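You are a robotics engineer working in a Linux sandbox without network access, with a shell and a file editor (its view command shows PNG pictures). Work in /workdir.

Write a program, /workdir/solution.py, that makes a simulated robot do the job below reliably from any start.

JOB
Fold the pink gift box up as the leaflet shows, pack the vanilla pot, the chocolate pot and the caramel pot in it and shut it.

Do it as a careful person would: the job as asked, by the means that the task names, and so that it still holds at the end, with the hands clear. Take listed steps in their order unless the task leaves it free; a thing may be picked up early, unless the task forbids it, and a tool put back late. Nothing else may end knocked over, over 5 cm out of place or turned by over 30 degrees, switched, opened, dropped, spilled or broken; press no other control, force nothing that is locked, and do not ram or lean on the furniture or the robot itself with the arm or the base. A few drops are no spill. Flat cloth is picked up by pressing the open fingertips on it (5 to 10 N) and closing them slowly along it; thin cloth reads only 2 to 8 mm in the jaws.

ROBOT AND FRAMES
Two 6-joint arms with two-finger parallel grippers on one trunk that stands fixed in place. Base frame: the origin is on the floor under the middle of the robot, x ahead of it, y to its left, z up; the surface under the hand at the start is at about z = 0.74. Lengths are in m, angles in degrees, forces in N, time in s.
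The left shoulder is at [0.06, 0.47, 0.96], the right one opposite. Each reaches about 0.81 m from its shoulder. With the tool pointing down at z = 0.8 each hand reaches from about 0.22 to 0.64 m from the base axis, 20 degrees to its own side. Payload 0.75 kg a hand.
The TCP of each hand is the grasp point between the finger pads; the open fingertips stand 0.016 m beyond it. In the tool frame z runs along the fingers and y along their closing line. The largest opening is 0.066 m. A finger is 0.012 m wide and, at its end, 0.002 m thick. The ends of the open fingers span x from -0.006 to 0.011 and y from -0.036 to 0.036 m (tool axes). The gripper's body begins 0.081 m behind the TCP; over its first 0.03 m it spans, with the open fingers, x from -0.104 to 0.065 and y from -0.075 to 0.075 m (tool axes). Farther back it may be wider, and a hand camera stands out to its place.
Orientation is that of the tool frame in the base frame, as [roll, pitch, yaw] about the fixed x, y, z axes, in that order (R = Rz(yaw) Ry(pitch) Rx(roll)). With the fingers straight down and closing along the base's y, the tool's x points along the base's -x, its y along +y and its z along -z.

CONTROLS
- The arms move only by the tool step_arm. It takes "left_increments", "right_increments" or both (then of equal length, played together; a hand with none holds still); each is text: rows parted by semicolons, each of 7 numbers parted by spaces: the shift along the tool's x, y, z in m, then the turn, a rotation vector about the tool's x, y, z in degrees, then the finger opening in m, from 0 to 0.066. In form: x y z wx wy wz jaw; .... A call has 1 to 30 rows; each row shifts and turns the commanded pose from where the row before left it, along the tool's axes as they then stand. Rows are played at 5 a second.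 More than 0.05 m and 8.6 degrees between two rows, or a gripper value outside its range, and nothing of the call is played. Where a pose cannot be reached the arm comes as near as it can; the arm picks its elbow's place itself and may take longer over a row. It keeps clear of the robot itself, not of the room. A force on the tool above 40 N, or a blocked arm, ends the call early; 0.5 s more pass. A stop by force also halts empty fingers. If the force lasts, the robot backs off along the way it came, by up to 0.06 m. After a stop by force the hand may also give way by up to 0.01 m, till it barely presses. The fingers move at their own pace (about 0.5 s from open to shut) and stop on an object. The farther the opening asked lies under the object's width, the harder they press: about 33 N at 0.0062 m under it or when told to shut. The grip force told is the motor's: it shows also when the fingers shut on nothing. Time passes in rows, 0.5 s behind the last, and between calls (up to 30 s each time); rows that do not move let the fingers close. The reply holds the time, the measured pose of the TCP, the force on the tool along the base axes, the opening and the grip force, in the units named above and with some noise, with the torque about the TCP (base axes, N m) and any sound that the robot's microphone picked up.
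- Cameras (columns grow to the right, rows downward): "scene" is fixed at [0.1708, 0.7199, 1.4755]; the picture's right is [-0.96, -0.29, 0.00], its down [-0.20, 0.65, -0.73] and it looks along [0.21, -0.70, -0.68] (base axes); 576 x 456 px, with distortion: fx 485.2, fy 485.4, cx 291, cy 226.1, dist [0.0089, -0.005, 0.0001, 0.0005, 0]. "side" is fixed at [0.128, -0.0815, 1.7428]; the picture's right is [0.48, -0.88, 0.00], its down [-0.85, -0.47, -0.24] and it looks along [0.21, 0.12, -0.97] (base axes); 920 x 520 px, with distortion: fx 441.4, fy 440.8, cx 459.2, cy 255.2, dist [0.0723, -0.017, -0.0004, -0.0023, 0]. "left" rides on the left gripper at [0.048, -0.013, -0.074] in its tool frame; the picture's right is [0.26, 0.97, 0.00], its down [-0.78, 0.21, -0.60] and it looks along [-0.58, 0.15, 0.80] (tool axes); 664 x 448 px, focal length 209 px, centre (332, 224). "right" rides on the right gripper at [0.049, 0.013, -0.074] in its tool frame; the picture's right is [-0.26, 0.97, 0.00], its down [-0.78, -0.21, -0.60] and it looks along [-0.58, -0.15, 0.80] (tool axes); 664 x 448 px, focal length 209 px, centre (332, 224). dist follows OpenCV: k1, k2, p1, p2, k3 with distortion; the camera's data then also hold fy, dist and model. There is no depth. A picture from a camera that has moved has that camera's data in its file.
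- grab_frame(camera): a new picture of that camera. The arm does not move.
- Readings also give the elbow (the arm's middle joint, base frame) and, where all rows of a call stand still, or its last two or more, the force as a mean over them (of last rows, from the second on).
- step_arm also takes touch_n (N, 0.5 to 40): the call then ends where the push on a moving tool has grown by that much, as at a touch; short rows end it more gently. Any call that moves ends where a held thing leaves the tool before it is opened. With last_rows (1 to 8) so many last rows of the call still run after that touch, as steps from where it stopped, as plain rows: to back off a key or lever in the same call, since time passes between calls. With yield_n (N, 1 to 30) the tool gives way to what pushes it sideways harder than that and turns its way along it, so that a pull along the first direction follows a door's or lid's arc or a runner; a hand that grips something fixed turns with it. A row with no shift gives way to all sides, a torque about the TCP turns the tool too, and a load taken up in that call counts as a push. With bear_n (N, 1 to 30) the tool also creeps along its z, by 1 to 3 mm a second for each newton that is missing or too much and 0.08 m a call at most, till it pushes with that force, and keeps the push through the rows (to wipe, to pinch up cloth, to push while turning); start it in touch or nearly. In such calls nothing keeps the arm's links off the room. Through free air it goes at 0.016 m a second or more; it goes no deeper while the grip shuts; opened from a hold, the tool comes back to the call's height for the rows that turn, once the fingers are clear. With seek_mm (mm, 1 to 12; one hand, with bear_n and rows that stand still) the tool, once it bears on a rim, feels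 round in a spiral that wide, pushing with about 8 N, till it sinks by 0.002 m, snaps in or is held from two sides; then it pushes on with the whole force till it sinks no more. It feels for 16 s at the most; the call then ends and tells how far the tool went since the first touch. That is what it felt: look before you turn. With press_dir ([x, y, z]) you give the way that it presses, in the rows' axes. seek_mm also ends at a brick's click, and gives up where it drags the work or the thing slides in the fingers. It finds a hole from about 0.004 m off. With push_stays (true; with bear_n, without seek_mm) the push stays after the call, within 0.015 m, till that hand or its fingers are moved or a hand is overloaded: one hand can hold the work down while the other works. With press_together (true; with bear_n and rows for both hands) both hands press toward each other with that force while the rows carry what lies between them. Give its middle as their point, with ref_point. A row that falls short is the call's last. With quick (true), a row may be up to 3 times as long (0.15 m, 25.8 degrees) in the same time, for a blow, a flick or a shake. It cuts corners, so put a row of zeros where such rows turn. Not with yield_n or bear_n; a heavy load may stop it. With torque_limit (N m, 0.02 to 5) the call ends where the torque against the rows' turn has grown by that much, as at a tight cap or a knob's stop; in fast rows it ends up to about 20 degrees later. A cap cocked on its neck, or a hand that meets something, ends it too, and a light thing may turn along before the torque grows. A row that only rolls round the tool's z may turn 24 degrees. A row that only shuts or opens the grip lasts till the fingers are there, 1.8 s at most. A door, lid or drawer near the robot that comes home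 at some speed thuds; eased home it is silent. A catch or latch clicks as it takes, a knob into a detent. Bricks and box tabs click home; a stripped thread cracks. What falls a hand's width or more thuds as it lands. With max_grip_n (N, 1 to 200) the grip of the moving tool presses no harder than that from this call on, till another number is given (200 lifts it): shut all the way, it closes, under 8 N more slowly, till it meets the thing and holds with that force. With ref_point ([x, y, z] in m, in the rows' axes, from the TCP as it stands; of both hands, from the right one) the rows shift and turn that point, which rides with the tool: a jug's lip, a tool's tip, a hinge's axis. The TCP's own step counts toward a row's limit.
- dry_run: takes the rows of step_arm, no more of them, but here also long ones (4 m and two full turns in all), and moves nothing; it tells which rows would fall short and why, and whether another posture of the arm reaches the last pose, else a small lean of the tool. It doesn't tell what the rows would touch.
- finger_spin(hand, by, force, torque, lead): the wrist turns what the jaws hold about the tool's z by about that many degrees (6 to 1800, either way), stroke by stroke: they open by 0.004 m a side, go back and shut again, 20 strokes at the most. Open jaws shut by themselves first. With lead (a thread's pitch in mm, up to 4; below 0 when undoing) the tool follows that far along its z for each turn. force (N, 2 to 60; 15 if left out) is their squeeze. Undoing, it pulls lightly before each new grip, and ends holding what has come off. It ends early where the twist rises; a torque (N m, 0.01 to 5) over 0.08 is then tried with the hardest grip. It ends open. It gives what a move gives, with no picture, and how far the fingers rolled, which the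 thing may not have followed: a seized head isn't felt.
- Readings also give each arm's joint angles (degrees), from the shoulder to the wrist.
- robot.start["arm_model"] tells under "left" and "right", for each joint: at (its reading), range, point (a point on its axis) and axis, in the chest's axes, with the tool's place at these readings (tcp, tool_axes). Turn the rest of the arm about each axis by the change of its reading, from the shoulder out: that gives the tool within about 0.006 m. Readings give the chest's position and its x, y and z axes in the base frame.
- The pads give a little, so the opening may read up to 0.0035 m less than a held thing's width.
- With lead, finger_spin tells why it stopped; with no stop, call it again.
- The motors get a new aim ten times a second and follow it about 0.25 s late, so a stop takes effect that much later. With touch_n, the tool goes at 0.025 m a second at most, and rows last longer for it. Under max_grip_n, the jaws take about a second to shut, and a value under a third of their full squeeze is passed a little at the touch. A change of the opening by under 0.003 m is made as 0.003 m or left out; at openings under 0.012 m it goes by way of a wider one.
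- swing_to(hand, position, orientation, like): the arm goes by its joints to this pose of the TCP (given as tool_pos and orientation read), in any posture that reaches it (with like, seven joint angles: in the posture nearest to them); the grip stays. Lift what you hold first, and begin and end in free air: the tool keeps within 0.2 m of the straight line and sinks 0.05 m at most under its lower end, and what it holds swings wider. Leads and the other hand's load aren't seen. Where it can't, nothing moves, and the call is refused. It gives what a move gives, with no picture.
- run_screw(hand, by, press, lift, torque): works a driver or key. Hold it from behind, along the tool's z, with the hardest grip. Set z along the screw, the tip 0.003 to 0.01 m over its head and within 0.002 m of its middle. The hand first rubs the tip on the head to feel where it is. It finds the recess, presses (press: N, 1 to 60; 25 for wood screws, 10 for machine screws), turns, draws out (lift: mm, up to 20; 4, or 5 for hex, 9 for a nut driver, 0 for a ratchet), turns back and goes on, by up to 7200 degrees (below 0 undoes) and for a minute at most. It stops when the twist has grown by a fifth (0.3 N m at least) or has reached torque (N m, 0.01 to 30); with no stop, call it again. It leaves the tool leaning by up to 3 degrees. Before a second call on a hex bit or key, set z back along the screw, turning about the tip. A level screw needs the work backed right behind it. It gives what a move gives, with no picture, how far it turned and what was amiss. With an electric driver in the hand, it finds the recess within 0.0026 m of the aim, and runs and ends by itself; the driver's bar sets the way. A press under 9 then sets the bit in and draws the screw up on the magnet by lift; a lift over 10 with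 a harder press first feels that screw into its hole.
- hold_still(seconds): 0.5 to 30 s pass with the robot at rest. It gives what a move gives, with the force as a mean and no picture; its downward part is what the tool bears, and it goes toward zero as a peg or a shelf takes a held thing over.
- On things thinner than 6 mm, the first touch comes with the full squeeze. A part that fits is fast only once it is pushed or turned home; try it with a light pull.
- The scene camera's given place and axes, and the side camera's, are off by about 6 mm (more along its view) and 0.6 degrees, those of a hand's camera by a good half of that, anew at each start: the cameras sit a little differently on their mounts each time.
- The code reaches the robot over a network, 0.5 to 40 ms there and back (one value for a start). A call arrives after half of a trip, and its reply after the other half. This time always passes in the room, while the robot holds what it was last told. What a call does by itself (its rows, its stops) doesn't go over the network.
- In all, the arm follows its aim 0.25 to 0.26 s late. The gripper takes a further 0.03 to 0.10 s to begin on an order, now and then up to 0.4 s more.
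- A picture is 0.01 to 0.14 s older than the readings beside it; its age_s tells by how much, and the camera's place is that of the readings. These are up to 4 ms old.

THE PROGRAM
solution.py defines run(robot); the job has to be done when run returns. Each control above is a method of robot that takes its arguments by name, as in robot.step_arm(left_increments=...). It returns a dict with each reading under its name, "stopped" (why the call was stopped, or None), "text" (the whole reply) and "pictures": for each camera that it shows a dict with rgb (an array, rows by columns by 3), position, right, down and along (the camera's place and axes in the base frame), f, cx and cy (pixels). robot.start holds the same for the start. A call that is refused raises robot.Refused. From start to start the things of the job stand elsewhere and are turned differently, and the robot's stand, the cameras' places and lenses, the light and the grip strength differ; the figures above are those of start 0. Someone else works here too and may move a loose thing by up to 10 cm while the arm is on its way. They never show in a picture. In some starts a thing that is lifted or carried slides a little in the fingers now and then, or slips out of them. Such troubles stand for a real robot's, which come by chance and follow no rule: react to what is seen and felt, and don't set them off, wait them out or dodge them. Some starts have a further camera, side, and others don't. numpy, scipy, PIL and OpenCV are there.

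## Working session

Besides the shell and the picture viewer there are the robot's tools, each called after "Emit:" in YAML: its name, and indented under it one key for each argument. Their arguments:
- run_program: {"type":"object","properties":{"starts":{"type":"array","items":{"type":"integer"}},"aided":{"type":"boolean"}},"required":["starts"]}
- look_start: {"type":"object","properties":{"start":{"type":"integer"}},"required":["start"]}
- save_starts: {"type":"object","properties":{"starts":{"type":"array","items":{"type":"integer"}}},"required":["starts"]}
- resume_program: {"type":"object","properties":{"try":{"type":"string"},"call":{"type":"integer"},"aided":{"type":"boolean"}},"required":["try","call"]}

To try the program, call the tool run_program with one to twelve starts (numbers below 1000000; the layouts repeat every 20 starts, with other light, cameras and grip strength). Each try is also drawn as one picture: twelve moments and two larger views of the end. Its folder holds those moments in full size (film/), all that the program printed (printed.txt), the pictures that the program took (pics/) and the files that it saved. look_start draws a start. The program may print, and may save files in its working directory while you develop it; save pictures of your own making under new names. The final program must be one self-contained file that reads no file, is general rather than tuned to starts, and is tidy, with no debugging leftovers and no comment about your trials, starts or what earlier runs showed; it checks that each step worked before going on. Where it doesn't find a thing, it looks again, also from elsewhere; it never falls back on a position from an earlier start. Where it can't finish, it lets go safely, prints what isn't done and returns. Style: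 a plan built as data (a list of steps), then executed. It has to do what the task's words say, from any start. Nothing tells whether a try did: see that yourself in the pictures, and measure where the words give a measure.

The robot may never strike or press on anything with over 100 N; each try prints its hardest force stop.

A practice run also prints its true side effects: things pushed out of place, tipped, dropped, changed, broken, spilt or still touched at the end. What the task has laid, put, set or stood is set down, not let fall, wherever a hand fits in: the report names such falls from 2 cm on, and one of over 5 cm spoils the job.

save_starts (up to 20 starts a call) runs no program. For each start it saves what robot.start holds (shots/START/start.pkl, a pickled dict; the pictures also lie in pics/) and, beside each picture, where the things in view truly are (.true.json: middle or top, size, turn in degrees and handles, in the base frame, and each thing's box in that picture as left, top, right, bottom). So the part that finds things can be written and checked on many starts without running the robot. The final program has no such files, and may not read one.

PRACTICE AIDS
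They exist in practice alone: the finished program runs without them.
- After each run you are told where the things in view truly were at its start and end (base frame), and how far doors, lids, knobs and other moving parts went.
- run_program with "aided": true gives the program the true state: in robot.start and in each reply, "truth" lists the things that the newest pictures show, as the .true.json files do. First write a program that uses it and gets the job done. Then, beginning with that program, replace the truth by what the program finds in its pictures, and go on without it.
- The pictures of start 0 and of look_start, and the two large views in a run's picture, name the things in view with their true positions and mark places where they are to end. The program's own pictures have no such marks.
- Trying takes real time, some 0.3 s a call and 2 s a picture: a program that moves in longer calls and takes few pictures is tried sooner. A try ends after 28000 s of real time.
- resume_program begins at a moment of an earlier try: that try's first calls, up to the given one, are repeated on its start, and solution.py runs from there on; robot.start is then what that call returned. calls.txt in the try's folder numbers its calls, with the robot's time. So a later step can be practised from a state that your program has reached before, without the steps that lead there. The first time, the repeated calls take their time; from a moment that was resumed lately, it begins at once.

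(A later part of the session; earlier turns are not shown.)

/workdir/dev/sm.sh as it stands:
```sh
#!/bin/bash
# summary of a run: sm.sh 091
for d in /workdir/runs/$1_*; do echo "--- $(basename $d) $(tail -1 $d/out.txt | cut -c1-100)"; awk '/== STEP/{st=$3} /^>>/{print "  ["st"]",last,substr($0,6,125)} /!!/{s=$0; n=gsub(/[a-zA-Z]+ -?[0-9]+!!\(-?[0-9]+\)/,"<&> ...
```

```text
truly, parts that move: pink gift box front wall turns from 90 (shut) to 0 (open) degrees: 0 at the start, 0 to 147.4 on the way, 89.1 at the end; pink gift box back wall turns from 90 (shut) to 0 (open) degrees: -0 at the start, -0 to 146.4 on the way, 91.4 at the end; pink gift box right front ear turns from 90 (shut) to 0 (open) degrees: -0 at the start, -22.9 to 149.9 on the way, 89.4 at the end; pink gift box right outer wall turns from 90 (shut) to 0 (open) degrees: -0 at the start, -0.2 to 90.5 on the way, 89.5 at the end; pink gift box left front ear turns from 90 (shut) to 0 (open) degrees: -0 at the start, -22.9 to 147.5 on the way, 89.4 at the end; pink gift box left outer wall turns from 90 (shut) to 0 (open) degrees: -0 at the start, -0.3 to 90.5 on the way, 89.5 at the end; pink gift box right wall top turns from 90 (shut) to 0 (open) degrees: -0 at the start, -1.3 to 94.2 on the way, 91.4 at the end; pink gift box right back ear turns from 90 (shut) to 0 (open) degrees: 0 at the start, -1.3 to 146.9 on the way, 89.5 at the end
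  lock the left end wall: stopped in row 6 (left hand): the held thing left the tool; the commanded pose is now the measured one
  lock the left end wall: stopped in row 6 (left hand): the held thing left the tool; the commanded pose is now the measured one

start 19: the program ran to its end; ended at 875 s after 393 calls; force stops 0; side effects: none; picture: runs/094_start19/film.png
truly, at the start (base frame, m): pink gift box middle [0.352, 0.162, 0.741], turned -104.0 degrees; vanilla pot middle [0.304, -0.19, 0.771], turned -83.0 degrees; pink gift box inside top [0.356, 0.161, 0.742], turned -104.0 degrees; chocolate pot middle [0.389, -0.161, 0.771], turned -71.0 degrees; caramel pot middle [0.474, -0.132, 0.771], turned -59.0 degrees; pink gift box back wall middle [0.428, 0.142, 0.741], turned to -0.0 degrees (shut 90.0, open 0.0); pink gift box front wall middle [0.275, 0.181, 0.741], turned to 0.0 degrees (shut 90.0, open 0.0); pink gift box left outer wall middle [0.385, 0.291, 0.741], turned to -0.0 degrees (shut 90.0, open 0.0); pink gift box left back ear middle [0.458, 0.264, 0.741], turned to 0.0 degrees (shut 90.0, open 0.0); pink gift box left front ear middle [0.308, 0.302, 0.741], turned to -0.0 degrees (shut 90.0, open 0.0); pink gift box left wall top middle [0.392, 0.321, 0.741], turned to -0.0 degrees (shut 90.0, open 0.0); pink gift box lid middle [0.504, 0.123, 0.741], turned to -0.0 degrees (shut 90.0, open 0.0); pink gift box left inner wall middle [0.4, 0.349, 0.741], turned to -0.0 degrees (shut 90.0, open 0.0); pink gift box left lid wing middle [0.534, 0.237, 0.741], turned to 0.0 degrees (shut 90.0, open 0.0); pink gift box right outer wall middle [0.318, 0.032, 0.741], turned to -0.0 degrees (shut 90.0, open 0.0); pink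 gift box right back ear middle [0.395, 0.021, 0.741], turned to 0.0 degrees (shut 90.0, open 0.0)
truly, at the end (base frame, m): pink gift box middle [0.333, 0.066, 0.741], turned -94.0 degrees; vanilla pot middle [0.338, 0.116, 0.763], turned -83.0 degrees; pink gift box inside top [0.337, 0.066, 0.742], turned -94.0 degrees; chocolate pot middle [0.334, 0.065, 0.763], turned -71.0 degrees; caramel pot middle [0.474, -0.132, 0.771], turned -59.0 degrees; pink gift box right lid wing middle [0.411, -0.058, 0.834], turned to -1.1 degrees (shut 90.0, open 0.0); pink gift box right wall top middle [0.326, -0.037, 0.797], turned to 95.6 degrees (shut 90.0, open 0.0); pink gift box right outer wall middle [0.326, -0.039, 0.769], turned to 89.5 degrees (shut 90.0, open 0.0); pot board middle [0.389, -0.161, 0.745], turned -71.0 degrees; pink gift box right inner wall middle [0.326, -0.034, 0.769], turned to 83.7 degrees (shut 90.0, open 0.0); pink gift box right back ear middle [0.355, -0.039, 0.767], turned to 89.4 degrees (shut 90.0, open 0.0); pink gift box right front ear middle [0.297, -0.035, 0.768], turned to 89.4 degrees (shut 90.0, open 0.0); pink gift box left lid wing middle [0.424, 0.178, 0.838], turned to 12.9 degrees (shut 90.0, open 0.0); pink gift box left wall top middle [0.341, 0.17, 0.797], turned to 89.9 degrees (shut 90.0, open 0.0); pink gift box lid middle [0.418, 0.06, 0.834], turned to -42.1 degrees (shut 90.0, open 0.0); pink gift box tuck flap middle [0.469, 0.057, 0.889], turned to 0.2 degrees (shut 90.0, open 0.0)
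truly, parts that move: pink gift box back wall turns from 90 (shut) to 0 (open) degrees: -0 at the start, -0.1 to 147.1 on the way, 89.7 at the end; pink gift box front wall turns from 90 (shut) to 0 (open) degrees: 0 at the start, 0 to 149 on the way, 89.4 at the end; pink gift box left outer wall turns from 90 (shut) to 0 (open) degrees: -0 at the start, -1.4 to 90.5 on the way, 89.5 at the end; pink gift box left back ear turns from 90 (shut) to 0 (open) degrees: 0 at the start, -13.7 to 143.3 on the way, 89.4 at the end; pink gift box left front ear turns from 90 (shut) to 0 (open) degrees: -0 at the start, -27.5 to 159.2 on the way, 89.4 at the end; pink gift box left wall top turns from 90 (shut) to 0 (open) degrees: -0 at the start, -2 to 90.7 on the way, 89.9 at the end; pink gift box lid turns from 90 (shut) to 0 (open) degrees: -0 at the start, -72.8 to 6.9 on the way, -42.1 at the end; pink gift box left inner wall turns from 90 (shut) to 0 (open) degrees: -0 at the start, -0.1 to 137.6 on the way, 89.3 at the end
  pack the caramel pot: the caramel pot is not in sight
  pack the caramel pot: the caramel pot is not in sight
  pack the caramel pot: the caramel pot is not in sight
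```

```bash
cd /workdir; dev/sm.sh 094 8
```

```text
--- 094_start10 == END @ 437 44:51
  [3] 38 start the front wall: not folded far enough: front
  [15] 223 <lbe 96!!(87)>
--- 094_start11 == END @ 525 50:10
  [3] 38 start the front wall: not folded far enough: front
  [16] 252 lock the right end wall: stopped in row 6 (right hand): the held thing left the tool; the commanded pose is now the measured 
  [16] 260 <rt 40!!(16)><ri 61!!(77)>
  [16] 263 <lbe 94!!(84)><ri 61!!(77)>
  [18] 345 lock the left end wall: the tab has not clicked
  [18] 352 <lt 39!!(30)><li 67!!(74)>
  [26] 516 <T 109!!(98)>
--- 094_start12 == END @ 504 51:50
  [3] 36 start the front wall: not folded far enough: front
  [16] 245 lock the right end wall: stopped in row 6 (right hand): the held thing left the tool; the commanded pose is now the measured 
  [16] 253 <B 80!!(87)><rt 39!!(13)><ri 70!!(78)>
  [16] 255 <B 89!!(79)><rt 41!!(13)><ri 71!!(78)>
  [18] 311 lock the left end wall: stopped in row 6 (left hand): the held thing left the tool; the commanded pose is now the measured on
  [18] 318 <lt 43!!(16)>
  [18] 330 lock the left end wall: stopped in row 6 (left hand): the held thing left the tool; the commanded pose is now the measured on
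  [18] 337 <lt 39!!(16)>
--- 094_start13 == FAILED 26 put the tuck flap inside the front wall
  [26] 418 <L 93!!(22)><T 81!!(71)><lw 88!!(75)><rw 89!!(67)>
  [26] 418 put the tuck flap inside the front wall: not folded far enough: tuck
  [26] 425 <L 94!!(13)><T 81!!(67)><lw 88!!(67)><rw 89!!(67)>
  [26] 431 <T 81!!(67)><lw 88!!(67)><rw 89!!(67)>
  [26] 440 <T 81!!(67)>
  [26] 461 <lt 92!!(84)>
  [26] 461 put the tuck flap inside the front wall: not folded far enough: lid, tuck
  [26] 470 <L 5!!(52)><lt 92!!(84)><li 88!!(95)>
--- 094_start14 == END @ 454 44:16
  [17] 262 raise the left end wall: stopped in row 1 (left hand): the force on the tool passed its limit at 40 N (the readings are from 
  [22] 358 pack the caramel pot: stopped in row 6 (right hand): the held thing left the tool; the commanded pose is now the measured one
--- 094_start15 == END @ 439 43:44
  [14] 195 <lfe 95!!(86)>
  [18] 282 lock the left end wall: stopped in row 6 (left hand): the held thing left the tool; the commanded pose is now the measured on
  [18] 289 <lt 33!!(17)><li 59!!(74)>
  [26] 430 <T 107!!(98)>
--- 094_start16 == END @ 469 46:29
  [3] 38 start the front wall: not folded far enough: front
  [5] 78 start the left wing: not folded far enough: left wing
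  [18] 306 lock the left end wall: stopped in row 6 (left hand): the held thing left the tool; the commanded pose is now the measured on
  [18] 313 <lt 33!!(14)><li 58!!(76)>
  [26] 460 <T 109!!(96)>
--- 094_start17 == END @ 460 45:15
  [5] 67 start the left wing: not folded far enough: left wing
  [18] 300 lock the left end wall: stopped in row 6 (left hand): the held thing left the tool; the commanded pose is now the measured on
  [18] 307 <lt 33!!(16)><li 59!!(74)>
  [26] 451 <T 109!!(99)>
--- 094_start18 == END @ 460 45:19
  [18] 280 lock the left end wall: stopped in row 6 (left hand): the held thing left the tool; the commanded pose is now the measured on
  [18] 287 <lt 34!!(16)><li 59!!(75)>
  [18] 299 lock the left end wall: stopped in row 6 (left hand): the held thing left the tool; the commanded pose is now the measured on
  [18] 306 <lt 35!!(16)><li 69!!(78)>
  [26] 451 <T 108!!(98)>
--- 094_start19 == FAILED 22 pack the caramel pot
  [22] 349 pack the caramel pot: the caramel pot is not in sight
  [22] 369 pack the caramel pot: the caramel pot is not in sight
  [22] 389 pack the caramel pot: the caramel pot is not in sight
--- 094_start8 == END @ 480 48:18
  [14] 193 <lfe 95!!(85)>
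  [15] 212 <B 92!!(80)>
  [15] 226 <B 92!!(80)><ri 17!!(25)>
  [17] 263 <ri 88!!(95)>
  [18] 283 lock the left end wall: stopped in row 6 (left hand): the held thing left the tool; the commanded pose is now the measured on
  [18] 290 <lt 34!!(13)><li 57!!(76)>
  [26] 434 put the tuck flap inside the front wall: not folded far enough: lid
  [26] 445 <L 14!!(63)>
--- 094_start9 == END @ 449 44:38
  [18] 284 lock the left end wall: stopped in row 6 (left hand): the held thing left the tool; the commanded pose is now the measured on
  [18] 291 <lt 35!!(18)><li 59!!(74)>
  [26] 440 <T 109!!(97)>
```

```bash
cd /workdir; ls; wc -l src/*.py; cat dev/sm.sh dev/st.sh dev/sub.py dev/lab.py
```

```text
dev
pics
runs
shots
solution.py
src
start0
  273 src/p1_model.py
  386 src/p2_vision.py
  192 src/p3_arm.py
  238 src/p4_worker.py
  241 src/p5_skills.py
  153 src/p6_ends.py
  132 src/p7_pots.py
  144 src/p8_lid.py
   77 src/p9_plan.py
 1836 total
#!/bin/bash
# summary of a run: sm.sh 091
for d in /workdir/runs/$1_*; do echo "--- $(basename $d) $(tail -1 $d/out.txt | cut -c1-100)"; awk '/== STEP/{st=$3} /^>>/{print "  ["st"]",last,substr($0,6,125)} /!!/{s=$0; n=gsub(/[a-zA-Z]+ -?[0-9]+!!\(-?[0-9]+\)/,"<&>",s); o=""; while(match(s,/<[^>]*>/)){o=o substr(s,RSTART,RLENGTH); s=substr(s,RSTART+RLENGTH)}; if(o!=po) print "  ["st"]",$1,o; po=o} /Error/{print} /^[0-9]/{last=$1}' $d/out.txt | head -${2:-14}; done
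#!/bin/bash
# st.sh 091 start step [step2]
sed -n "/== STEP $3 /,/== STEP $((${4:-$3}+1)) /p" /workdir/runs/$1_start$2/out.txt | cut -c1-${W:-190} | sed 's/ | $//'
def sub(f,a,b,n=1):
    f='/workdir/src/'+{'1':'p1_model','2':'p2_vision','3':'p3_arm','4':'p4_worker','5':'p5_skills','6':'p6_ends','7':'p7_pots','8':'p8_lid','9':'p9_plan'}[str(f)]+'.py' if len(str(f))==1 else f
    s=open(f).read(); assert s.count(a)>=1,(f,a); assert n!=1 or s.count(a)==1,('many',f,a); open(f,'w').write(s.replace(a,b))
"""Debug harness: logs estimate against truth, marks step boundaries, resumes. The program itself never sees the truth."""
import sys,pickle,glob,time,traceback,os
sys.path.insert(0,'/workdir/src')
import p9_plan as P
from p9_plan import *
np.set_printoptions(suppress=True,linewidth=220,precision=1)
def tname(n): return n.replace('pink gift box ','').replace(' flap','').replace('wall top','top').replace('lid wing','wing').replace(' wall','')
def short(n): return {'front':'F','back':'B','lid':'L','tuck':'T'}.get(n) or ''.join(w[0] for w in n.split())
def overlay(tr,p):
    im=np.clip((p.rgb[...,::-1]/255.)**.8*255,0,255).astype(np.uint8).copy()
    if p.clear is None: p.clear=tr.clear_view(p)
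    e=cv2.Canny((p.clear*255).astype(np.uint8),50,100)>0; im[e]=(0,160,255)
    point,pixel,across,panel,on=tr.rims_in_view(p)
    for q,o in zip(pixel,on): cv2.circle(im,tuple(int(round(a*16)) for a in q),12,(255,255,0) if o else (0,255,0),-1,cv2.LINE_AA,4)
    return cv2.rotate(im,cv2.ROTATE_180) if p.camera in HANDS else im
class Spy:
    def __init__(s,robot): s.r=robot; s.start=robot.start; s.Refused=robot.Refused; s.n=0; s.th={}; s.shown={}; s.seen=[]; s.note(robot.start)
    def note(s,r):
        if 'truth' in r: s.seen=[]
        for t in r.get('truth',[]): n=tname(t['name']); s.th[n]=t; s.seen.append(n)
    def __getattr__(s,k):
        f=getattr(s.r,k)
        def g(**kw):
            try: r=f(**kw)
            except s.Refused as e: s.n+=1; say(s.n,'REFUSED',k,str(e)[:150]); raise
            s.n+=1; s.note(r)
            extra=[l for l in r['text'].split('\n') if not l.startswith(('clock','left','right','chest','stops so'))]
            if extra and k!='grab_frame': say(s.n,'TEXT',[e[:130] for e in extra])
            return r
        return g
    def news(s):
        out=[]; b=s.th.get('pink gift box')
        if b:
            v=np.r_[np.array(b['centre'])*1000,b['yaw'],b['tilt']]
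            if np.abs(v-s.shown.get('box',0)).max()>1.5: s.shown['box']=v; out.append('box %d,%d,%d %d t%d'%tuple(v.round()))
        for n in sorted(s.th):
            t=s.th[n]
            if 'now' in t and abs(t['now']-s.shown.get(n,0))>1.5: s.shown[n]=t['now']; out.append('%s=%.0f'%(short(n),t['now']))
            if n.endswith(' pot'):
                v=np.r_[np.array(t['centre'])*1000,t['tilt']]
                if np.abs(v-s.shown.get(n,0)).max()>2.5: s.shown[n]=v; out.append(n[:3]+' %d,%d,%d t%d'%tuple(v.round()))
        return ' '.join(out)
OUT=[None]
def say(*a): print(*a,file=OUT[0])
def caller():
    for f in traceback.extract_stack()[::-1]:
        if any(k in f.filename for k in('p5_','p6_','p7_','p8_','p9_')): return '%s:%d'%(f.name,f.lineno)
    return ''
class Lab(Worker):
    def play(s,paths,free=False,**kw):
        try: Worker.play(s,paths,free,**kw)
        finally:
            D=s.tracker.desk(); txt=[]
            for h in paths:
                a=s.arms[h]; g=inv(D)@s.tracker.tool(h,paths[h][-1][0])@TIP; t=inv(D)@s.tip(h); Q=np.degrees([p[0] for p in paths[h]])
                txt.append(h[0]+' %.0f,%.0f,%.0f'%tuple(g[:3,3]/MM)+' e%.1f,%.1f,%.1f'%tuple((t-g)[:3,3]/MM)+' j%.1f/%.0f'%(a.width/MM,a.grip)+(' F%.0f,%.0f,%.0f'%tuple(D[:3,:3].T@a.force) if a.push.any() else '')+(' q5=%.0f'%Q[:,4].min() if Q[:,4].min()<12 else '')+(' q3=%.0f'%Q[:,2].min() if Q[:,2].min()<27 else ''))
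            say(s.robot.n,caller(),*txt,'|',s.robot.news())
    def straight_path(s,*a,**k):
        path,miss=Worker.straight_path(s,*a,**k)
        if miss>.001: say('MISS %.1f'%(miss/MM),caller())
        return path,miss
    def picture(s,c):
        p=Worker.picture(s,c); p.n=s.robot.n; s.fresh.append(p); return p
    def look(s,*cams,folds=()):
        s.fresh=[]; pre=pickle.dumps(s.tracker); r=Worker.look(s,*cams,folds=folds); s.report(pre,folds); return r
    def report(s,pre=None,folds=None):
        tr=s.tracker; th=s.robot.th; txt=[]
        for p in s.fresh: cv2.imwrite('ov_%03d_%s.jpg'%(p.n,p.camera),overlay(tr,p)); txt.append('%s %d/%d'%(p.camera[0],p.matches[:,1].sum(),len(p.matches)))
        if pre: pickle.dump((pre,folds,[(p.camera,cv2.imencode('.png',p.rgb)[1],{k:getattr(p,k) for k in('joints','jaws','told','focal','centre','lens')}) for p in s.fresh],{n:th[n] for n in s.robot.seen}),open('look_%03d.pkl'%s.robot.n,'wb'))
        if 'pink gift box' in th:
            b=th['pink gift box']; txt.append('err %.0f,%.0f,%.1f'%(*((tr.x[:2]-b['centre'][:2])/MM),np.degrees(tr.x[5])-b['yaw']))
            txt+=['%s %.0f%s(%.0f)'%(short(n),tr.angle(n),'!!' if abs(tr.angle(n)-th[n]['now'])>7 else '',th[n]['now']) for n in INDEX if n in th and n!='floor' and (n in (folds or ()) or (n in s.robot.seen and abs(tr.angle(n)-th[n]['now'])>4))]
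        else: txt+=['box %.0f,%.0f,%.0f'%(*(tr.x[:2]/MM),np.degrees(tr.x[5]))]+['%s %.0f'%(short(n),tr.angle(n)) for n in folds or ()]
        say(s.robot.n,'look',caller(),*txt,'|',s.robot.news()); s.fresh=[]
def main(robot,resume=None,last=None,first=None,extra=None):
    OUT[0]=open('out.txt','w',buffering=1); spy=Spy(robot); states={}; Lab.fresh=[]; P.print=lambda *a:(say('>>',*a),print(*a))
    if resume:
        states=pickle.load(open(glob.glob(f'/workdir/runs/{resume[0]}*/states.pkl')[0],'rb')); st,th,k=pickle.loads(states[resume[1]])
        job=Lab.__new__(Lab); job.__dict__.update(st); job.tracker.__dict__.setdefault('loose',BROAD.copy()); job.robot=spy; job.reply=robot.start; spy.n=resume[1]; spy.th={**th,**spy.th}; states={c:v for c,v in states.items() if c<=resume[1]}
    else: job=Lab(spy); k=0
    if first is not None: k=first
    if extra: return extra(job)
    for i in range(k,len(PLAN) if last is None else last+1):
        step=PLAN[i]; states[spy.n]=pickle.dumps(({a:v for a,v in job.__dict__.items() if a not in('robot','reply','fresh')},spy.th,i)); pickle.dump(states,open('states.pkl','wb'))
        say('== STEP',i,step.text,'@',spy.n,time.strftime('%M:%S'))
        try: ok=carry_out(job,step)
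        except Exception: say(traceback.format_exc()); return
        if job.fresh: job.report()
        if step.action in(find_pots,pack_pot): say('pots',*[n[:3]+' %.0f,%.0f,%.0f'%tuple((p-spy.th[n+' pot']['centre'])/MM-(0,0,21.5)) for n,p in job.tracker.pots.items() if n+' pot' in spy.th])
        if not ok: say('== FAILED',i,step.text); let_go(job); return
    states[spy.n]=pickle.dumps(({a:v for a,v in job.__dict__.items() if a not in('robot','reply','fresh')},spy.th,i+1)); pickle.dump(states,open('states.pkl','wb'))
    say('== END @',spy.n,time.strftime('%M:%S'))
```

```bash
cd /workdir; cat src/p1_model.py src/p3_arm.py
```

```text
from collections import namedtuple

import cv2
import numpy as np
from scipy.spatial import ConvexHull
from scipy.spatial.transform import Rotation

MM = 0.001
HANDS = LEFT, RIGHT = "left", "right"
SIDE, OTHER = {LEFT: -1, RIGHT: 1}, {LEFT: RIGHT, RIGHT: LEFT}
TABLE_Z = 0.74
U, V, W = np.eye(3)
inv, norm = np.linalg.inv, np.linalg.norm


class Trouble(Exception):
    """A move or a look did not go as planned."""


# ---------------------------------------------------------------- geometry

def cos(degrees):
    return np.cos(np.radians(degrees))


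def sin(degrees):
    return np.sin(np.radians(degrees))


def ramp(first, last, stride):
    """Values after the first up to the last, at most a stride apart."""
    return np.linspace(first, last, int(np.max(np.abs(np.subtract(last, first))) / stride) + 2)[1:]


def unit(v):
    v = np.asarray(v, float)
    return v / (norm(v, axis=-1, keepdims=True) + 1e-12)


def turn(rotvec):
    return cv2.Rodrigues(np.asarray(rotvec, float))[0]


def turn_of(matrix):
    return Rotation.from_matrix(matrix[:3, :3]).as_rotvec()


def frame(position=(0, 0, 0), axes=np.eye(3)):
    pose = np.eye(4)
    pose[:3, :3], pose[:3, 3] = axes, position
    return pose


def hinge(point, axis, angle):
    axes = turn(axis * angle)
    return frame(point - axes @ point, axes)


def apply(pose, points):
    return np.asarray(points) @ pose[:3, :3].T + pose[:3, 3]


def twists_of(pose):
    """Six rows (spin, velocity): shifts along the pose's axes, then turns about them."""
    axes = pose[:3, :3].T
    return np.block([[np.zeros((3, 3)), axes], [axes, np.cross(pose[:3, 3], axes)]])


def nudge(six):
    return frame(six[:3], turn(six[3:]))


def lattice(*values):
    return np.stack(np.meshgrid(*values, indexing="ij"), -1).reshape(-1, len(values)).astype(float)


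# ---------------------------------------------------------------- the box
# Box frame: u to the right, v to the back, w up, from the table under the floor's middle.

CARD = 1.5 * MM


class Panel:
    def __init__(self, name, parent, outline, mirror=(1, 1)):
        """The outline (mm, on the flat blank) begins with the crease to the parent."""
        self.name, self.parent = name, parent
        flat = np.array(outline, float) * mirror * MM
        self.outline = np.c_[flat, np.full(len(flat), CARD / 2)]
        self.middle = self.outline.mean(0)
        along = unit(np.roll(self.outline, -1, 0) - self.outline)
        outward = np.cross(along, W)
        self.outward = outward * np.sign(((self.outline - self.middle) * outward).sum(1))[:, None]
        self.pivot, self.axis = self.outline[0], np.cross(-self.outward[0], W)

    def covers(self, points):
        return (points @ self.outward.T <= (self.outline * self.outward).sum(1)).all(-1)


def make_panels():
    wall = [(-103.5, 51), (103.5, 51), (103.5, 106.8), (-103.5, 106.8)]
    ear = [(103.5, 53.8), (103.5, 105), (126, 104.7), (151, 90.3), (151, 56.5), (148.5, 54)]
    wing = [(97.5, 202), (97.5, 108), (110, 112), (124, 121.5), (136.5, 136), (146.8, 153), (146.8, 185)]
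    tuck = [(94.2, 206), (94.2, 238), (91.5, 247), (85, 254), (76, 257)]
    panels = [
        Panel("floor", None, [(-105.8, -51), (105.8, -51), (105.8, 51), (-105.8, 51)]),
        Panel("front", "floor", wall, (1, -1)),
        Panel("back", "floor", wall),
        Panel("lid", "back", [(-97.5, 106.8), (97.5, 106.8), (97.5, 206), (-97.5, 206)]),
        Panel("tuck", "lid", [(-94.2, 206)] + tuck + [(-u, v) for u, v in tuck[:0:-1]]),
    ]
    for side, s in zip(HANDS, (-1, 1)):
        panels += [
            Panel(side + " front ear", "front", ear, (s, -1)),
            Panel(side + " back ear", "back", ear, (s, 1)),
            Panel(side + " outer", "floor", [(105.8, -51.5), (105.8, 51.5), (161.7, 51.5), (161.7, -51.5)], (s, 1)),
            Panel(side + " top", side + " outer", [(161.7, -49), (161.7, 49), (166.7, 49), (166.7, -49)], (s, 1)),
            Panel(side + " inner", side + " top", [(166.7, -49), (166.7, 49), (221, 46), (221, -46)], (s, 1)),
            Panel(side + " wing", "lid", wing, (s, 1)),
        ]
    return panels


PANELS = make_panels()
INDEX = {p.name: i for i, p in enumerate(PANELS)}
BROAD = np.array([not p.name.endswith("top") for p in PANELS[1:]])


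def make_carries():
    """carries[i, j]: folding panel i takes panel j along."""
    carries = np.eye(len(PANELS), dtype=bool)
    for j, panel in enumerate(PANELS[1:], 1):
        carries[:, j] |= carries[:, INDEX[panel.parent]]
    return carries


CARRIES = make_carries()


def panel_poses(base, angles):
    poses = [base]
    for panel, angle in zip(PANELS[1:], angles):
        poses.append(poses[INDEX[panel.parent]] @ hinge(panel.pivot, panel.axis, angle))
    return np.array(poses)


def make_rims(spacing=4 * MM):
    """Points along all panel borders: place, outward way, panel, and the panel joined there (or -1)."""
    rims = []
    for i, panel in enumerate(PANELS):
        for k, (a, b) in enumerate(zip(panel.outline, np.roll(panel.outline, -1, 0))):
            count = int(norm(b - a) / spacing)
            for share in (np.arange(count) + 0.5) / max(count, 1):
                point = a + share * (b - a)
                probe = point + panel.outward[k] * 0.5 * MM
                joined = [j for j, other in enumerate(PANELS) if j != i and other.covers(probe)]
                thumb_notch = panel.name == "front" and k == 2 and abs(point[0]) < 11 * MM
                tab = panel.name.endswith("inner") and k == 2 and abs(point[1]) < 10 * MM
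                if not (thumb_notch or tab):
                    rims.append((point, panel.outward[k], i, joined[0] if joined else -1))
    return [np.array(column) for column in zip(*rims)]


def make_faces(spacing=7 * MM):
    """Points spread over the blank, and the panel of each."""
    steps = np.arange(-40, 40) * spacing
    points = lattice(steps, steps, [CARD / 2])
    owners = np.array([panel.covers(points) for panel in PANELS])
    return points[owners.any(0)], owners.argmax(0)[owners.any(0)]


RIM_POINT, RIM_OUT, RIM_PANEL, RIM_JOINED = make_rims()
FACE_POINT, FACE_PANEL = make_faces()


def folded(poses, points, panels):
    """Where points of the flat blank lie when its panels have these poses."""
    return np.einsum("nij,nj->ni", poses[panels, :3, :3], points) + poses[panels, :3, 3]


def ray_hits(poses, eye, points):
    """For each panel and point: where the ray from the eye meets the panel (1 at the point), else inf."""
    hits = np.full((len(PANELS), len(points)), np.inf)
    for i, (panel, pose) in enumerate(zip(PANELS, poses)):
        back = inv(pose)
        start = apply(back, eye)
        way = apply(back, points) - start
        reach = (CARD / 2 - start[2]) / (way[:, 2] + 1e-12)
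        inside = panel.covers(start + reach[:, None] * way) & (reach > 0)
        hits[i, inside] = reach[inside]
    return hits


# ---------------------------------------------------------------- the pots

POT_RADIUS, POT_HEIGHT, BOARD_HEIGHT = 24.5 * MM, 43 * MM, 10 * MM
RING = np.c_[cos(np.arange(0, 360, 15)), sin(np.arange(0, 360, 15)), np.zeros(24)]
POT_SKIN = np.vstack([RING * POT_RADIUS, RING * POT_RADIUS / 2, RING * POT_RADIUS - POT_HEIGHT * W])


# ---------------------------------------------------------------- the robot

TIP = frame(np.array([3.3, 0, 17.5]) * MM)
FINGER = np.array([(8.3, 0, 17.5), (-1.6, 0, 17.5), (8.3, 2.5, 17.5), (-1.6, 2.5, 17.5), (20, 26.5, -38),
                   (-22, 26.5, -38), (-27, 7, -50), (-27, 27, -50), (25, 7.5, -54), (25, 27, -54)]) * MM
CARRIAGE = lattice((-20, 20), (7.5, 28), (-54, -71)) * MM
BODY = [lattice((-30, 28), (-75, 75), (-81, -105)) * MM, lattice((-104, -55), (-22, 22), (-85, -140)) * MM,
        lattice((-60, 30), (-28, 28), (-100, -190)) * MM, lattice((30, 65), (-26, 26), (-66, -98)) * MM]
FINGER_EDGES = np.array([[(-2.8, 0.5, 14.2), (-23.8, 6.4, -42.4)], [(6.3, 0.2, 17.5), (0.4, 0.2, 17.5)],
                         [(8.4, 4.2, 15.0), (14.5, 16.8, -14.9)]]) * MM
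JAW_PLANES = [ConvexHull(part).equations for part in (FINGER, CARRIAGE)]
BODY_PLANES = [np.unique(ConvexHull(part).equations.round(6), axis=0) for part in BODY]
NEAREST_X = 0.175


def hand_parts(jaw):
    """The hand's convex parts in the tool frame: two fingers, their carriages, then the body."""
    return [(part + (0, jaw / 2, 0)) * (1, s, 1) for part in (FINGER, CARRIAGE) for s in (-1, 1)] + BODY


def clearance(tool, jaw, points):
    """The least gap between a hand and these points, the table or the robot's own base."""
    local = apply(inv(tool), points)
    beside = np.c_[local[:, 0], np.abs(local[:, 1]) - jaw / 2, local[:, 2]]
    pairs = [(beside, planes) for planes in JAW_PLANES] + [(local, planes) for planes in BODY_PLANES]
    lowest = apply(tool, np.vstack(hand_parts(jaw))).min(0)
    return min(lowest[0] - NEAREST_X, lowest[2] - TABLE_Z,
               *((planes[:, :3] @ near.T + planes[:, 3:]).max(0).min() for near, planes in pairs))


class Chain:
    """The six moving joints of one arm."""
    JOINTS = [0, 1, 3, 4, 5, 6]

    def __init__(self, model, chest):
        self.rest = np.radians(model["at"])[self.JOINTS]
        self.limits = np.radians(model["range"])[self.JOINTS]
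        self.safe_limits = self.limits + np.radians([3, -3])
        self.safe_limits[[2, 4], 0] = np.radians([22, 6])
        self.points = apply(chest, np.array(model["point"])[self.JOINTS])
        self.axes = unit(np.array(model["axis"])[self.JOINTS]) @ chest[:3, :3].T
        self.tool = chest @ frame(model["tcp"], Rotation.from_matrix(np.transpose(model["tool_axes"])).as_matrix())

    def forward(self, joints):
        """Tool pose, and a point and the axis of each joint."""
        pose, points, axes = np.eye(4), [], []
        for point, axis, angle in zip(self.points, self.axes, joints - self.rest):
            points.append(apply(pose, point))
            axes.append(pose[:3, :3] @ axis)
            pose = pose @ hinge(point, axis, angle)
        return pose @ self.tool, np.array(points), np.array(axes)

    def solve(self, goal, joints, safe=False):
        """Joint angles near the given ones for a tool pose, and by how much they miss it (m).
        Safe ones keep off the joints' ends, the stretched elbow and the straight wrist."""
        joints, limits = np.array(joints, float), self.safe_limits if safe else self.limits
        for _ in range(50):
            pose, points, axes = self.forward(joints)
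            miss = np.r_[goal[:3, 3] - pose[:3, 3], 0.2 * turn_of(goal[:3, :3] @ pose[:3, :3].T)]
            if norm(miss) < 2e-5:
                break
            jacobian = np.vstack([np.cross(axes, pose[:3, 3] - points).T, 0.2 * axes.T])
            step = jacobian.T @ np.linalg.solve(jacobian @ jacobian.T + 2e-5 * np.eye(6), miss)
            joints = np.clip(joints + step * min(1, 0.25 / np.abs(step).max()), *limits.T)
        return joints, norm(miss)

    def posture(self, goal):
        """Joint angles for a tool pose, with the elbow up and the wrist unflipped."""
        way = goal[:3, 3] - 0.15 * goal[:3, 2] - self.points[0]
        side = np.sign(self.points[0][1])
        seed = np.r_[-side * np.arctan2(way[1], way[0]), np.radians([25, 100, 0, 55, 0])]
        seed[5] = turn_of(inv(self.forward(seed)[0]) @ goal) @ self.tool[:3, :3].T @ self.axes[5]
        tries = [self.solve(goal, seed + (0, 0, 0, 0, 0, shift), True) for shift in (0, -2 * np.pi * np.sign(seed[5]))]
        return min(tries, key=lambda found: found[1])[0]
from p2_vision import *


# ---------------------------------------------------------------- moving

# A waypoint: the true pose of the fingertips' middle, the opening, and the force (N) to push with.
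Spot = namedtuple("Spot", "pose jaw push", defaults=(None, np.zeros(3)))
JOINT_STIFFNESS = np.array([75, 240, 300, 60, 140, 15])
SAG = np.radians([0, -0.125, -0.1, -0.42, -0.2, -1.2])
FRICTION = np.radians([[0.16, 0.28, 0.25, 0.2, 0.21, 0.13], [0, 0.06, 0.04, 0, 0, 0]])


def between(a, b, share):
    return frame(a[:3, 3] + share * (b[:3, 3] - a[:3, 3]), a[:3, :3] @ turn(share * turn_of(inv(a) @ b)))


def distance(a, b, step, swing):
    """How many steps of that length (m) and swing (degrees) lie between two poses."""
    return max(norm(a[:3, 3] - b[:3, 3]) / step, np.degrees(norm(turn_of(inv(a) @ b))) / swing)


class Arm:
    """One arm: its readings, and commands that lead it by as much as its joints' friction holds it back."""

    def __init__(self, hand, chain, start):
        self.hand, self.chain, self.lag = hand, chain, np.zeros((2, 6))
        self.read(start)
        self.command, self.jaw, self.push, self.aim = self.pose, self.width, np.zeros(3), self.joints

    def read(self, reply):
        hand = self.hand
        axes = Rotation.from_euler("xyz", reply[hand + "_orientation"], degrees=True).as_matrix()
        self.pose = frame(reply[hand + "_tool_pos"], axes)
        self.joints = self.chain.solve(self.pose, np.radians(reply[hand + "_joint angles"])[Chain.JOINTS])[0]
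        self.width, self.grip = reply[hand + "_gripper_width"], reply[hand + "_grasp_force"]
        self.force = np.array(reply[hand + "_wrist_force"])

    def dead_band(self, joints):
        """Least and greatest lead of the command at which each joint stays at rest."""
        tool, points, axes = self.chain.forward(joints)
        masses = [(0.35 * points[1] + 0.65 * points[2], 0.9, 2), ((points[2] + points[3]) / 2, 0.32, 3),
                  ((points[3] + points[4]) / 2, 0.41, 4), ((points[4] + points[5]) / 2, 0.12, 5),
                  (apply(tool, (-0.02, 0, -0.105)), 0.95, 6)]
        load = np.array([sum(m * np.cross(c - points[j], (0, 0, -9.81)) @ axes[j] for c, m, k in masses if j < k)
                         for j in range(6)])
        sag, friction = SAG * load, FRICTION[0] + FRICTION[1] * np.abs(load)
        return np.array([sag - friction, sag + friction]) + self.lag

    def give(self, joints, push):
        """How far the joints yield when the fingertips push with that force."""
        tool, points, axes = self.chain.forward(joints)
        return np.cross(axes, (tool @ TIP)[:3, 3] - points) @ push / JOINT_STIFFNESS

    def origin(self):
        """Where the next move begins: a pushing arm goes on from its aim, a free one from where it is."""
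        return self.aim if self.push.any() else self.joints

    def astray(self):
        return norm((self.chain.forward(self.aim)[0] - self.pose)[:3, 3])

    def rows(self, path, before):
        """Text rows for a path of (joint angles, jaw, push) that begins at the given joint angles."""
        before = before + self.give(before, self.push)
        lead = self.chain.solve(self.command, before)[0] - before
        rows = []
        for self.aim, self.jaw, self.push in path:
            give = self.give(self.aim, self.push)
            joints = self.aim + give
            low, high = self.dead_band(joints)
            lead = np.clip(np.clip(lead, low, high) + 6 * (joints - before) + 0.4 * give, low, high)
            pose = self.chain.forward(joints + lead)[0]
            pose = between(self.command, pose, 1 / max(1, distance(self.command, pose, 0.048, 8.4)))
            step = inv(self.command) @ pose
            rows.append(" ".join("%.6f" % n for n in (*step[:3, 3], *np.degrees(turn_of(step)), self.jaw)))
            self.command, before = pose, joints
        self.leading = (lead - low) / (high - low)
        return "; ".join(rows)

    def learn(self):
        """After a free move: what is left of the error is the joints' sag in this posture."""
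        if np.abs(self.aim - self.joints).max() < np.radians(1.5):
            share = 0.2 + 0.5 * np.array([1 - self.leading, self.leading])
            lag = np.clip(self.lag + share * (self.aim - self.joints), -0.01, 0.01)
            low, high = self.dead_band(self.joints) - self.lag + lag
            self.lag = lag + np.outer([-0.5, 0.5], np.maximum(np.radians(0.1) - (high - low), 0))


class Rig:
    """The robot, moved in terms of where its fingertips truly are."""

    def __init__(self, robot):
        self.robot, start = robot, robot.start
        chest = frame(start["chest position"], np.transpose(start["chest axes"]))
        self.chains = {h: Chain(start["arm_model"][h], chest) for h in HANDS}
        self.arms = {h: Arm(h, self.chains[h], start) for h in HANDS}
        self.tracker = Tracker(self.chains)
        self.reply, self.clicks = start, 0

    def take(self, reply):
        self.reply = reply
        self.clicks += any(line.startswith("heard") and "click" in line for line in reply["text"].splitlines())
        for arm in self.arms.values():
            arm.read(reply)

    def wait(self, seconds):
        self.take(self.robot.hold_still(seconds=seconds))

    def anchor(self, hand):
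        """Rows only shift the commanded pose. A swing to where the hand is makes that pose known."""
        arm = self.arms[hand]
        goal = arm.chain.forward(arm.joints + arm.dead_band(arm.joints).mean(0))[0]
        try:
            self.take(self.robot.swing_to(
                hand=hand, position=goal[:3, 3].tolist(), like=self.reply[hand + "_joint angles"],
                orientation=Rotation.from_matrix(goal[:3, :3]).as_euler("xyz", True).tolist()))
        except self.robot.Refused:
            goal = arm.pose
        arm.command, arm.aim, arm.push = goal, arm.joints, np.zeros(3)

    def picture(self, camera):
        data = self.robot.grab_frame(camera=camera)["pictures"][camera]
        return Picture(camera, data, {h: a.joints for h, a in self.arms.items()},
                       {h: a.width for h, a in self.arms.items()})

    def tip(self, hand):
        """True pose of the point midway between the fingertips."""
        return self.tracker.tool(hand, self.arms[hand].joints) @ TIP

    def joints_for(self, hand, tip, near):
        tracker = self.tracker
        offsets, play = tracker.x[tracker.OFFSETS[hand]], nudge(tracker.x[tracker.PLAY[hand]])
        joints, miss = self.chains[hand].solve(tip @ inv(TIP) @ inv(play), near + offsets, safe=True)
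        return joints - offsets, miss

    def straight_path(self, hand, way, step=25 * MM, swing=5.5):
        """Joint angles, opening and push, row by row through the waypoints; and the worst miss."""
        arm, path, worst = self.arms[hand], [], 0
        joints = arm.origin()
        here = Spot(self.tracker.tool(hand, joints) @ TIP, arm.jaw, arm.push)
        for spot in way:
            spot = spot._replace(jaw=here.jaw if spot.jaw is None else spot.jaw)
            count = int(max(distance(here.pose, spot.pose, step, swing), norm(spot.push - here.push) / 6)) + 1
            for share in np.arange(1, count + 1) / count:
                goal, miss = self.joints_for(hand, between(here.pose, spot.pose, share), joints)
                parts, worst = int(np.degrees(np.abs(goal - joints).max()) / 12) + 1, max(worst, miss)
                path += [(q, spot.jaw, here.push + share * (spot.push - here.push))
                         for q in np.linspace(joints, goal, parts + 1)[1:]]
                joints = goal
            here = spot
        return path, worst

    def joint_path(self, hand, way):
        """Like straight_path, but each joint turns evenly: for long ways through free air."""
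        arm, path = self.arms[hand], []
        joints, jaw = arm.origin(), arm.jaw
        for spot in way:
            tool = spot.pose @ inv(TIP)
            alike = distance(arm.chain.forward(joints)[0], tool, 0.15, 12) < 1
            goal, miss = self.joints_for(hand, spot.pose, joints if alike else arm.chain.posture(tool))
            poses = [arm.chain.forward(q)[0] for q in np.linspace(joints, goal, 9)]
            count = int(max(8 * max(distance(a, b, 30 * MM, 6.5) for a, b in zip(poses, poses[1:])),
                            np.degrees(np.abs(goal - joints).max()) / 12)) + 1
            jaw = jaw if spot.jaw is None else spot.jaw
            path += [(q, jaw, np.zeros(3)) for q in np.linspace(joints, goal, count + 1)[1:]]
            joints = goal
        return path, miss

    def send(self, **arguments):
        """One step_arm call. If it doesn't run its course, both commanded poses have to be made known again."""
        try:
            self.take(self.robot.step_arm(**arguments))
            stopped = self.reply["stopped"]
        except self.robot.Refused as refusal:
            stopped = str(refusal)
        if stopped or any(arm.astray() > 45 * MM for arm in self.arms.values()):
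            for hand in HANDS:
                self.anchor(hand)
            raise Trouble(stopped or "an arm is held up")

    def play(self, paths, free=False, **options):
        """Play the hands' paths together. After a free move, one that touches nothing firm, the arms learn."""
        count = max(len(path) for path in paths.values())
        paths = {hand: path + path[-1:] * (count - len(path)) for hand, path in paths.items()}
        for first in range(0, count, 30):
            rows = {}
            for hand, path in paths.items():
                arm = self.arms[hand]
                rows[hand + "_increments"] = arm.rows(path[first:first + 30], arm.aim if first else arm.origin())
            self.send(**rows, **options)
        if free:
            for hand in paths:
                self.arms[hand].learn()
```

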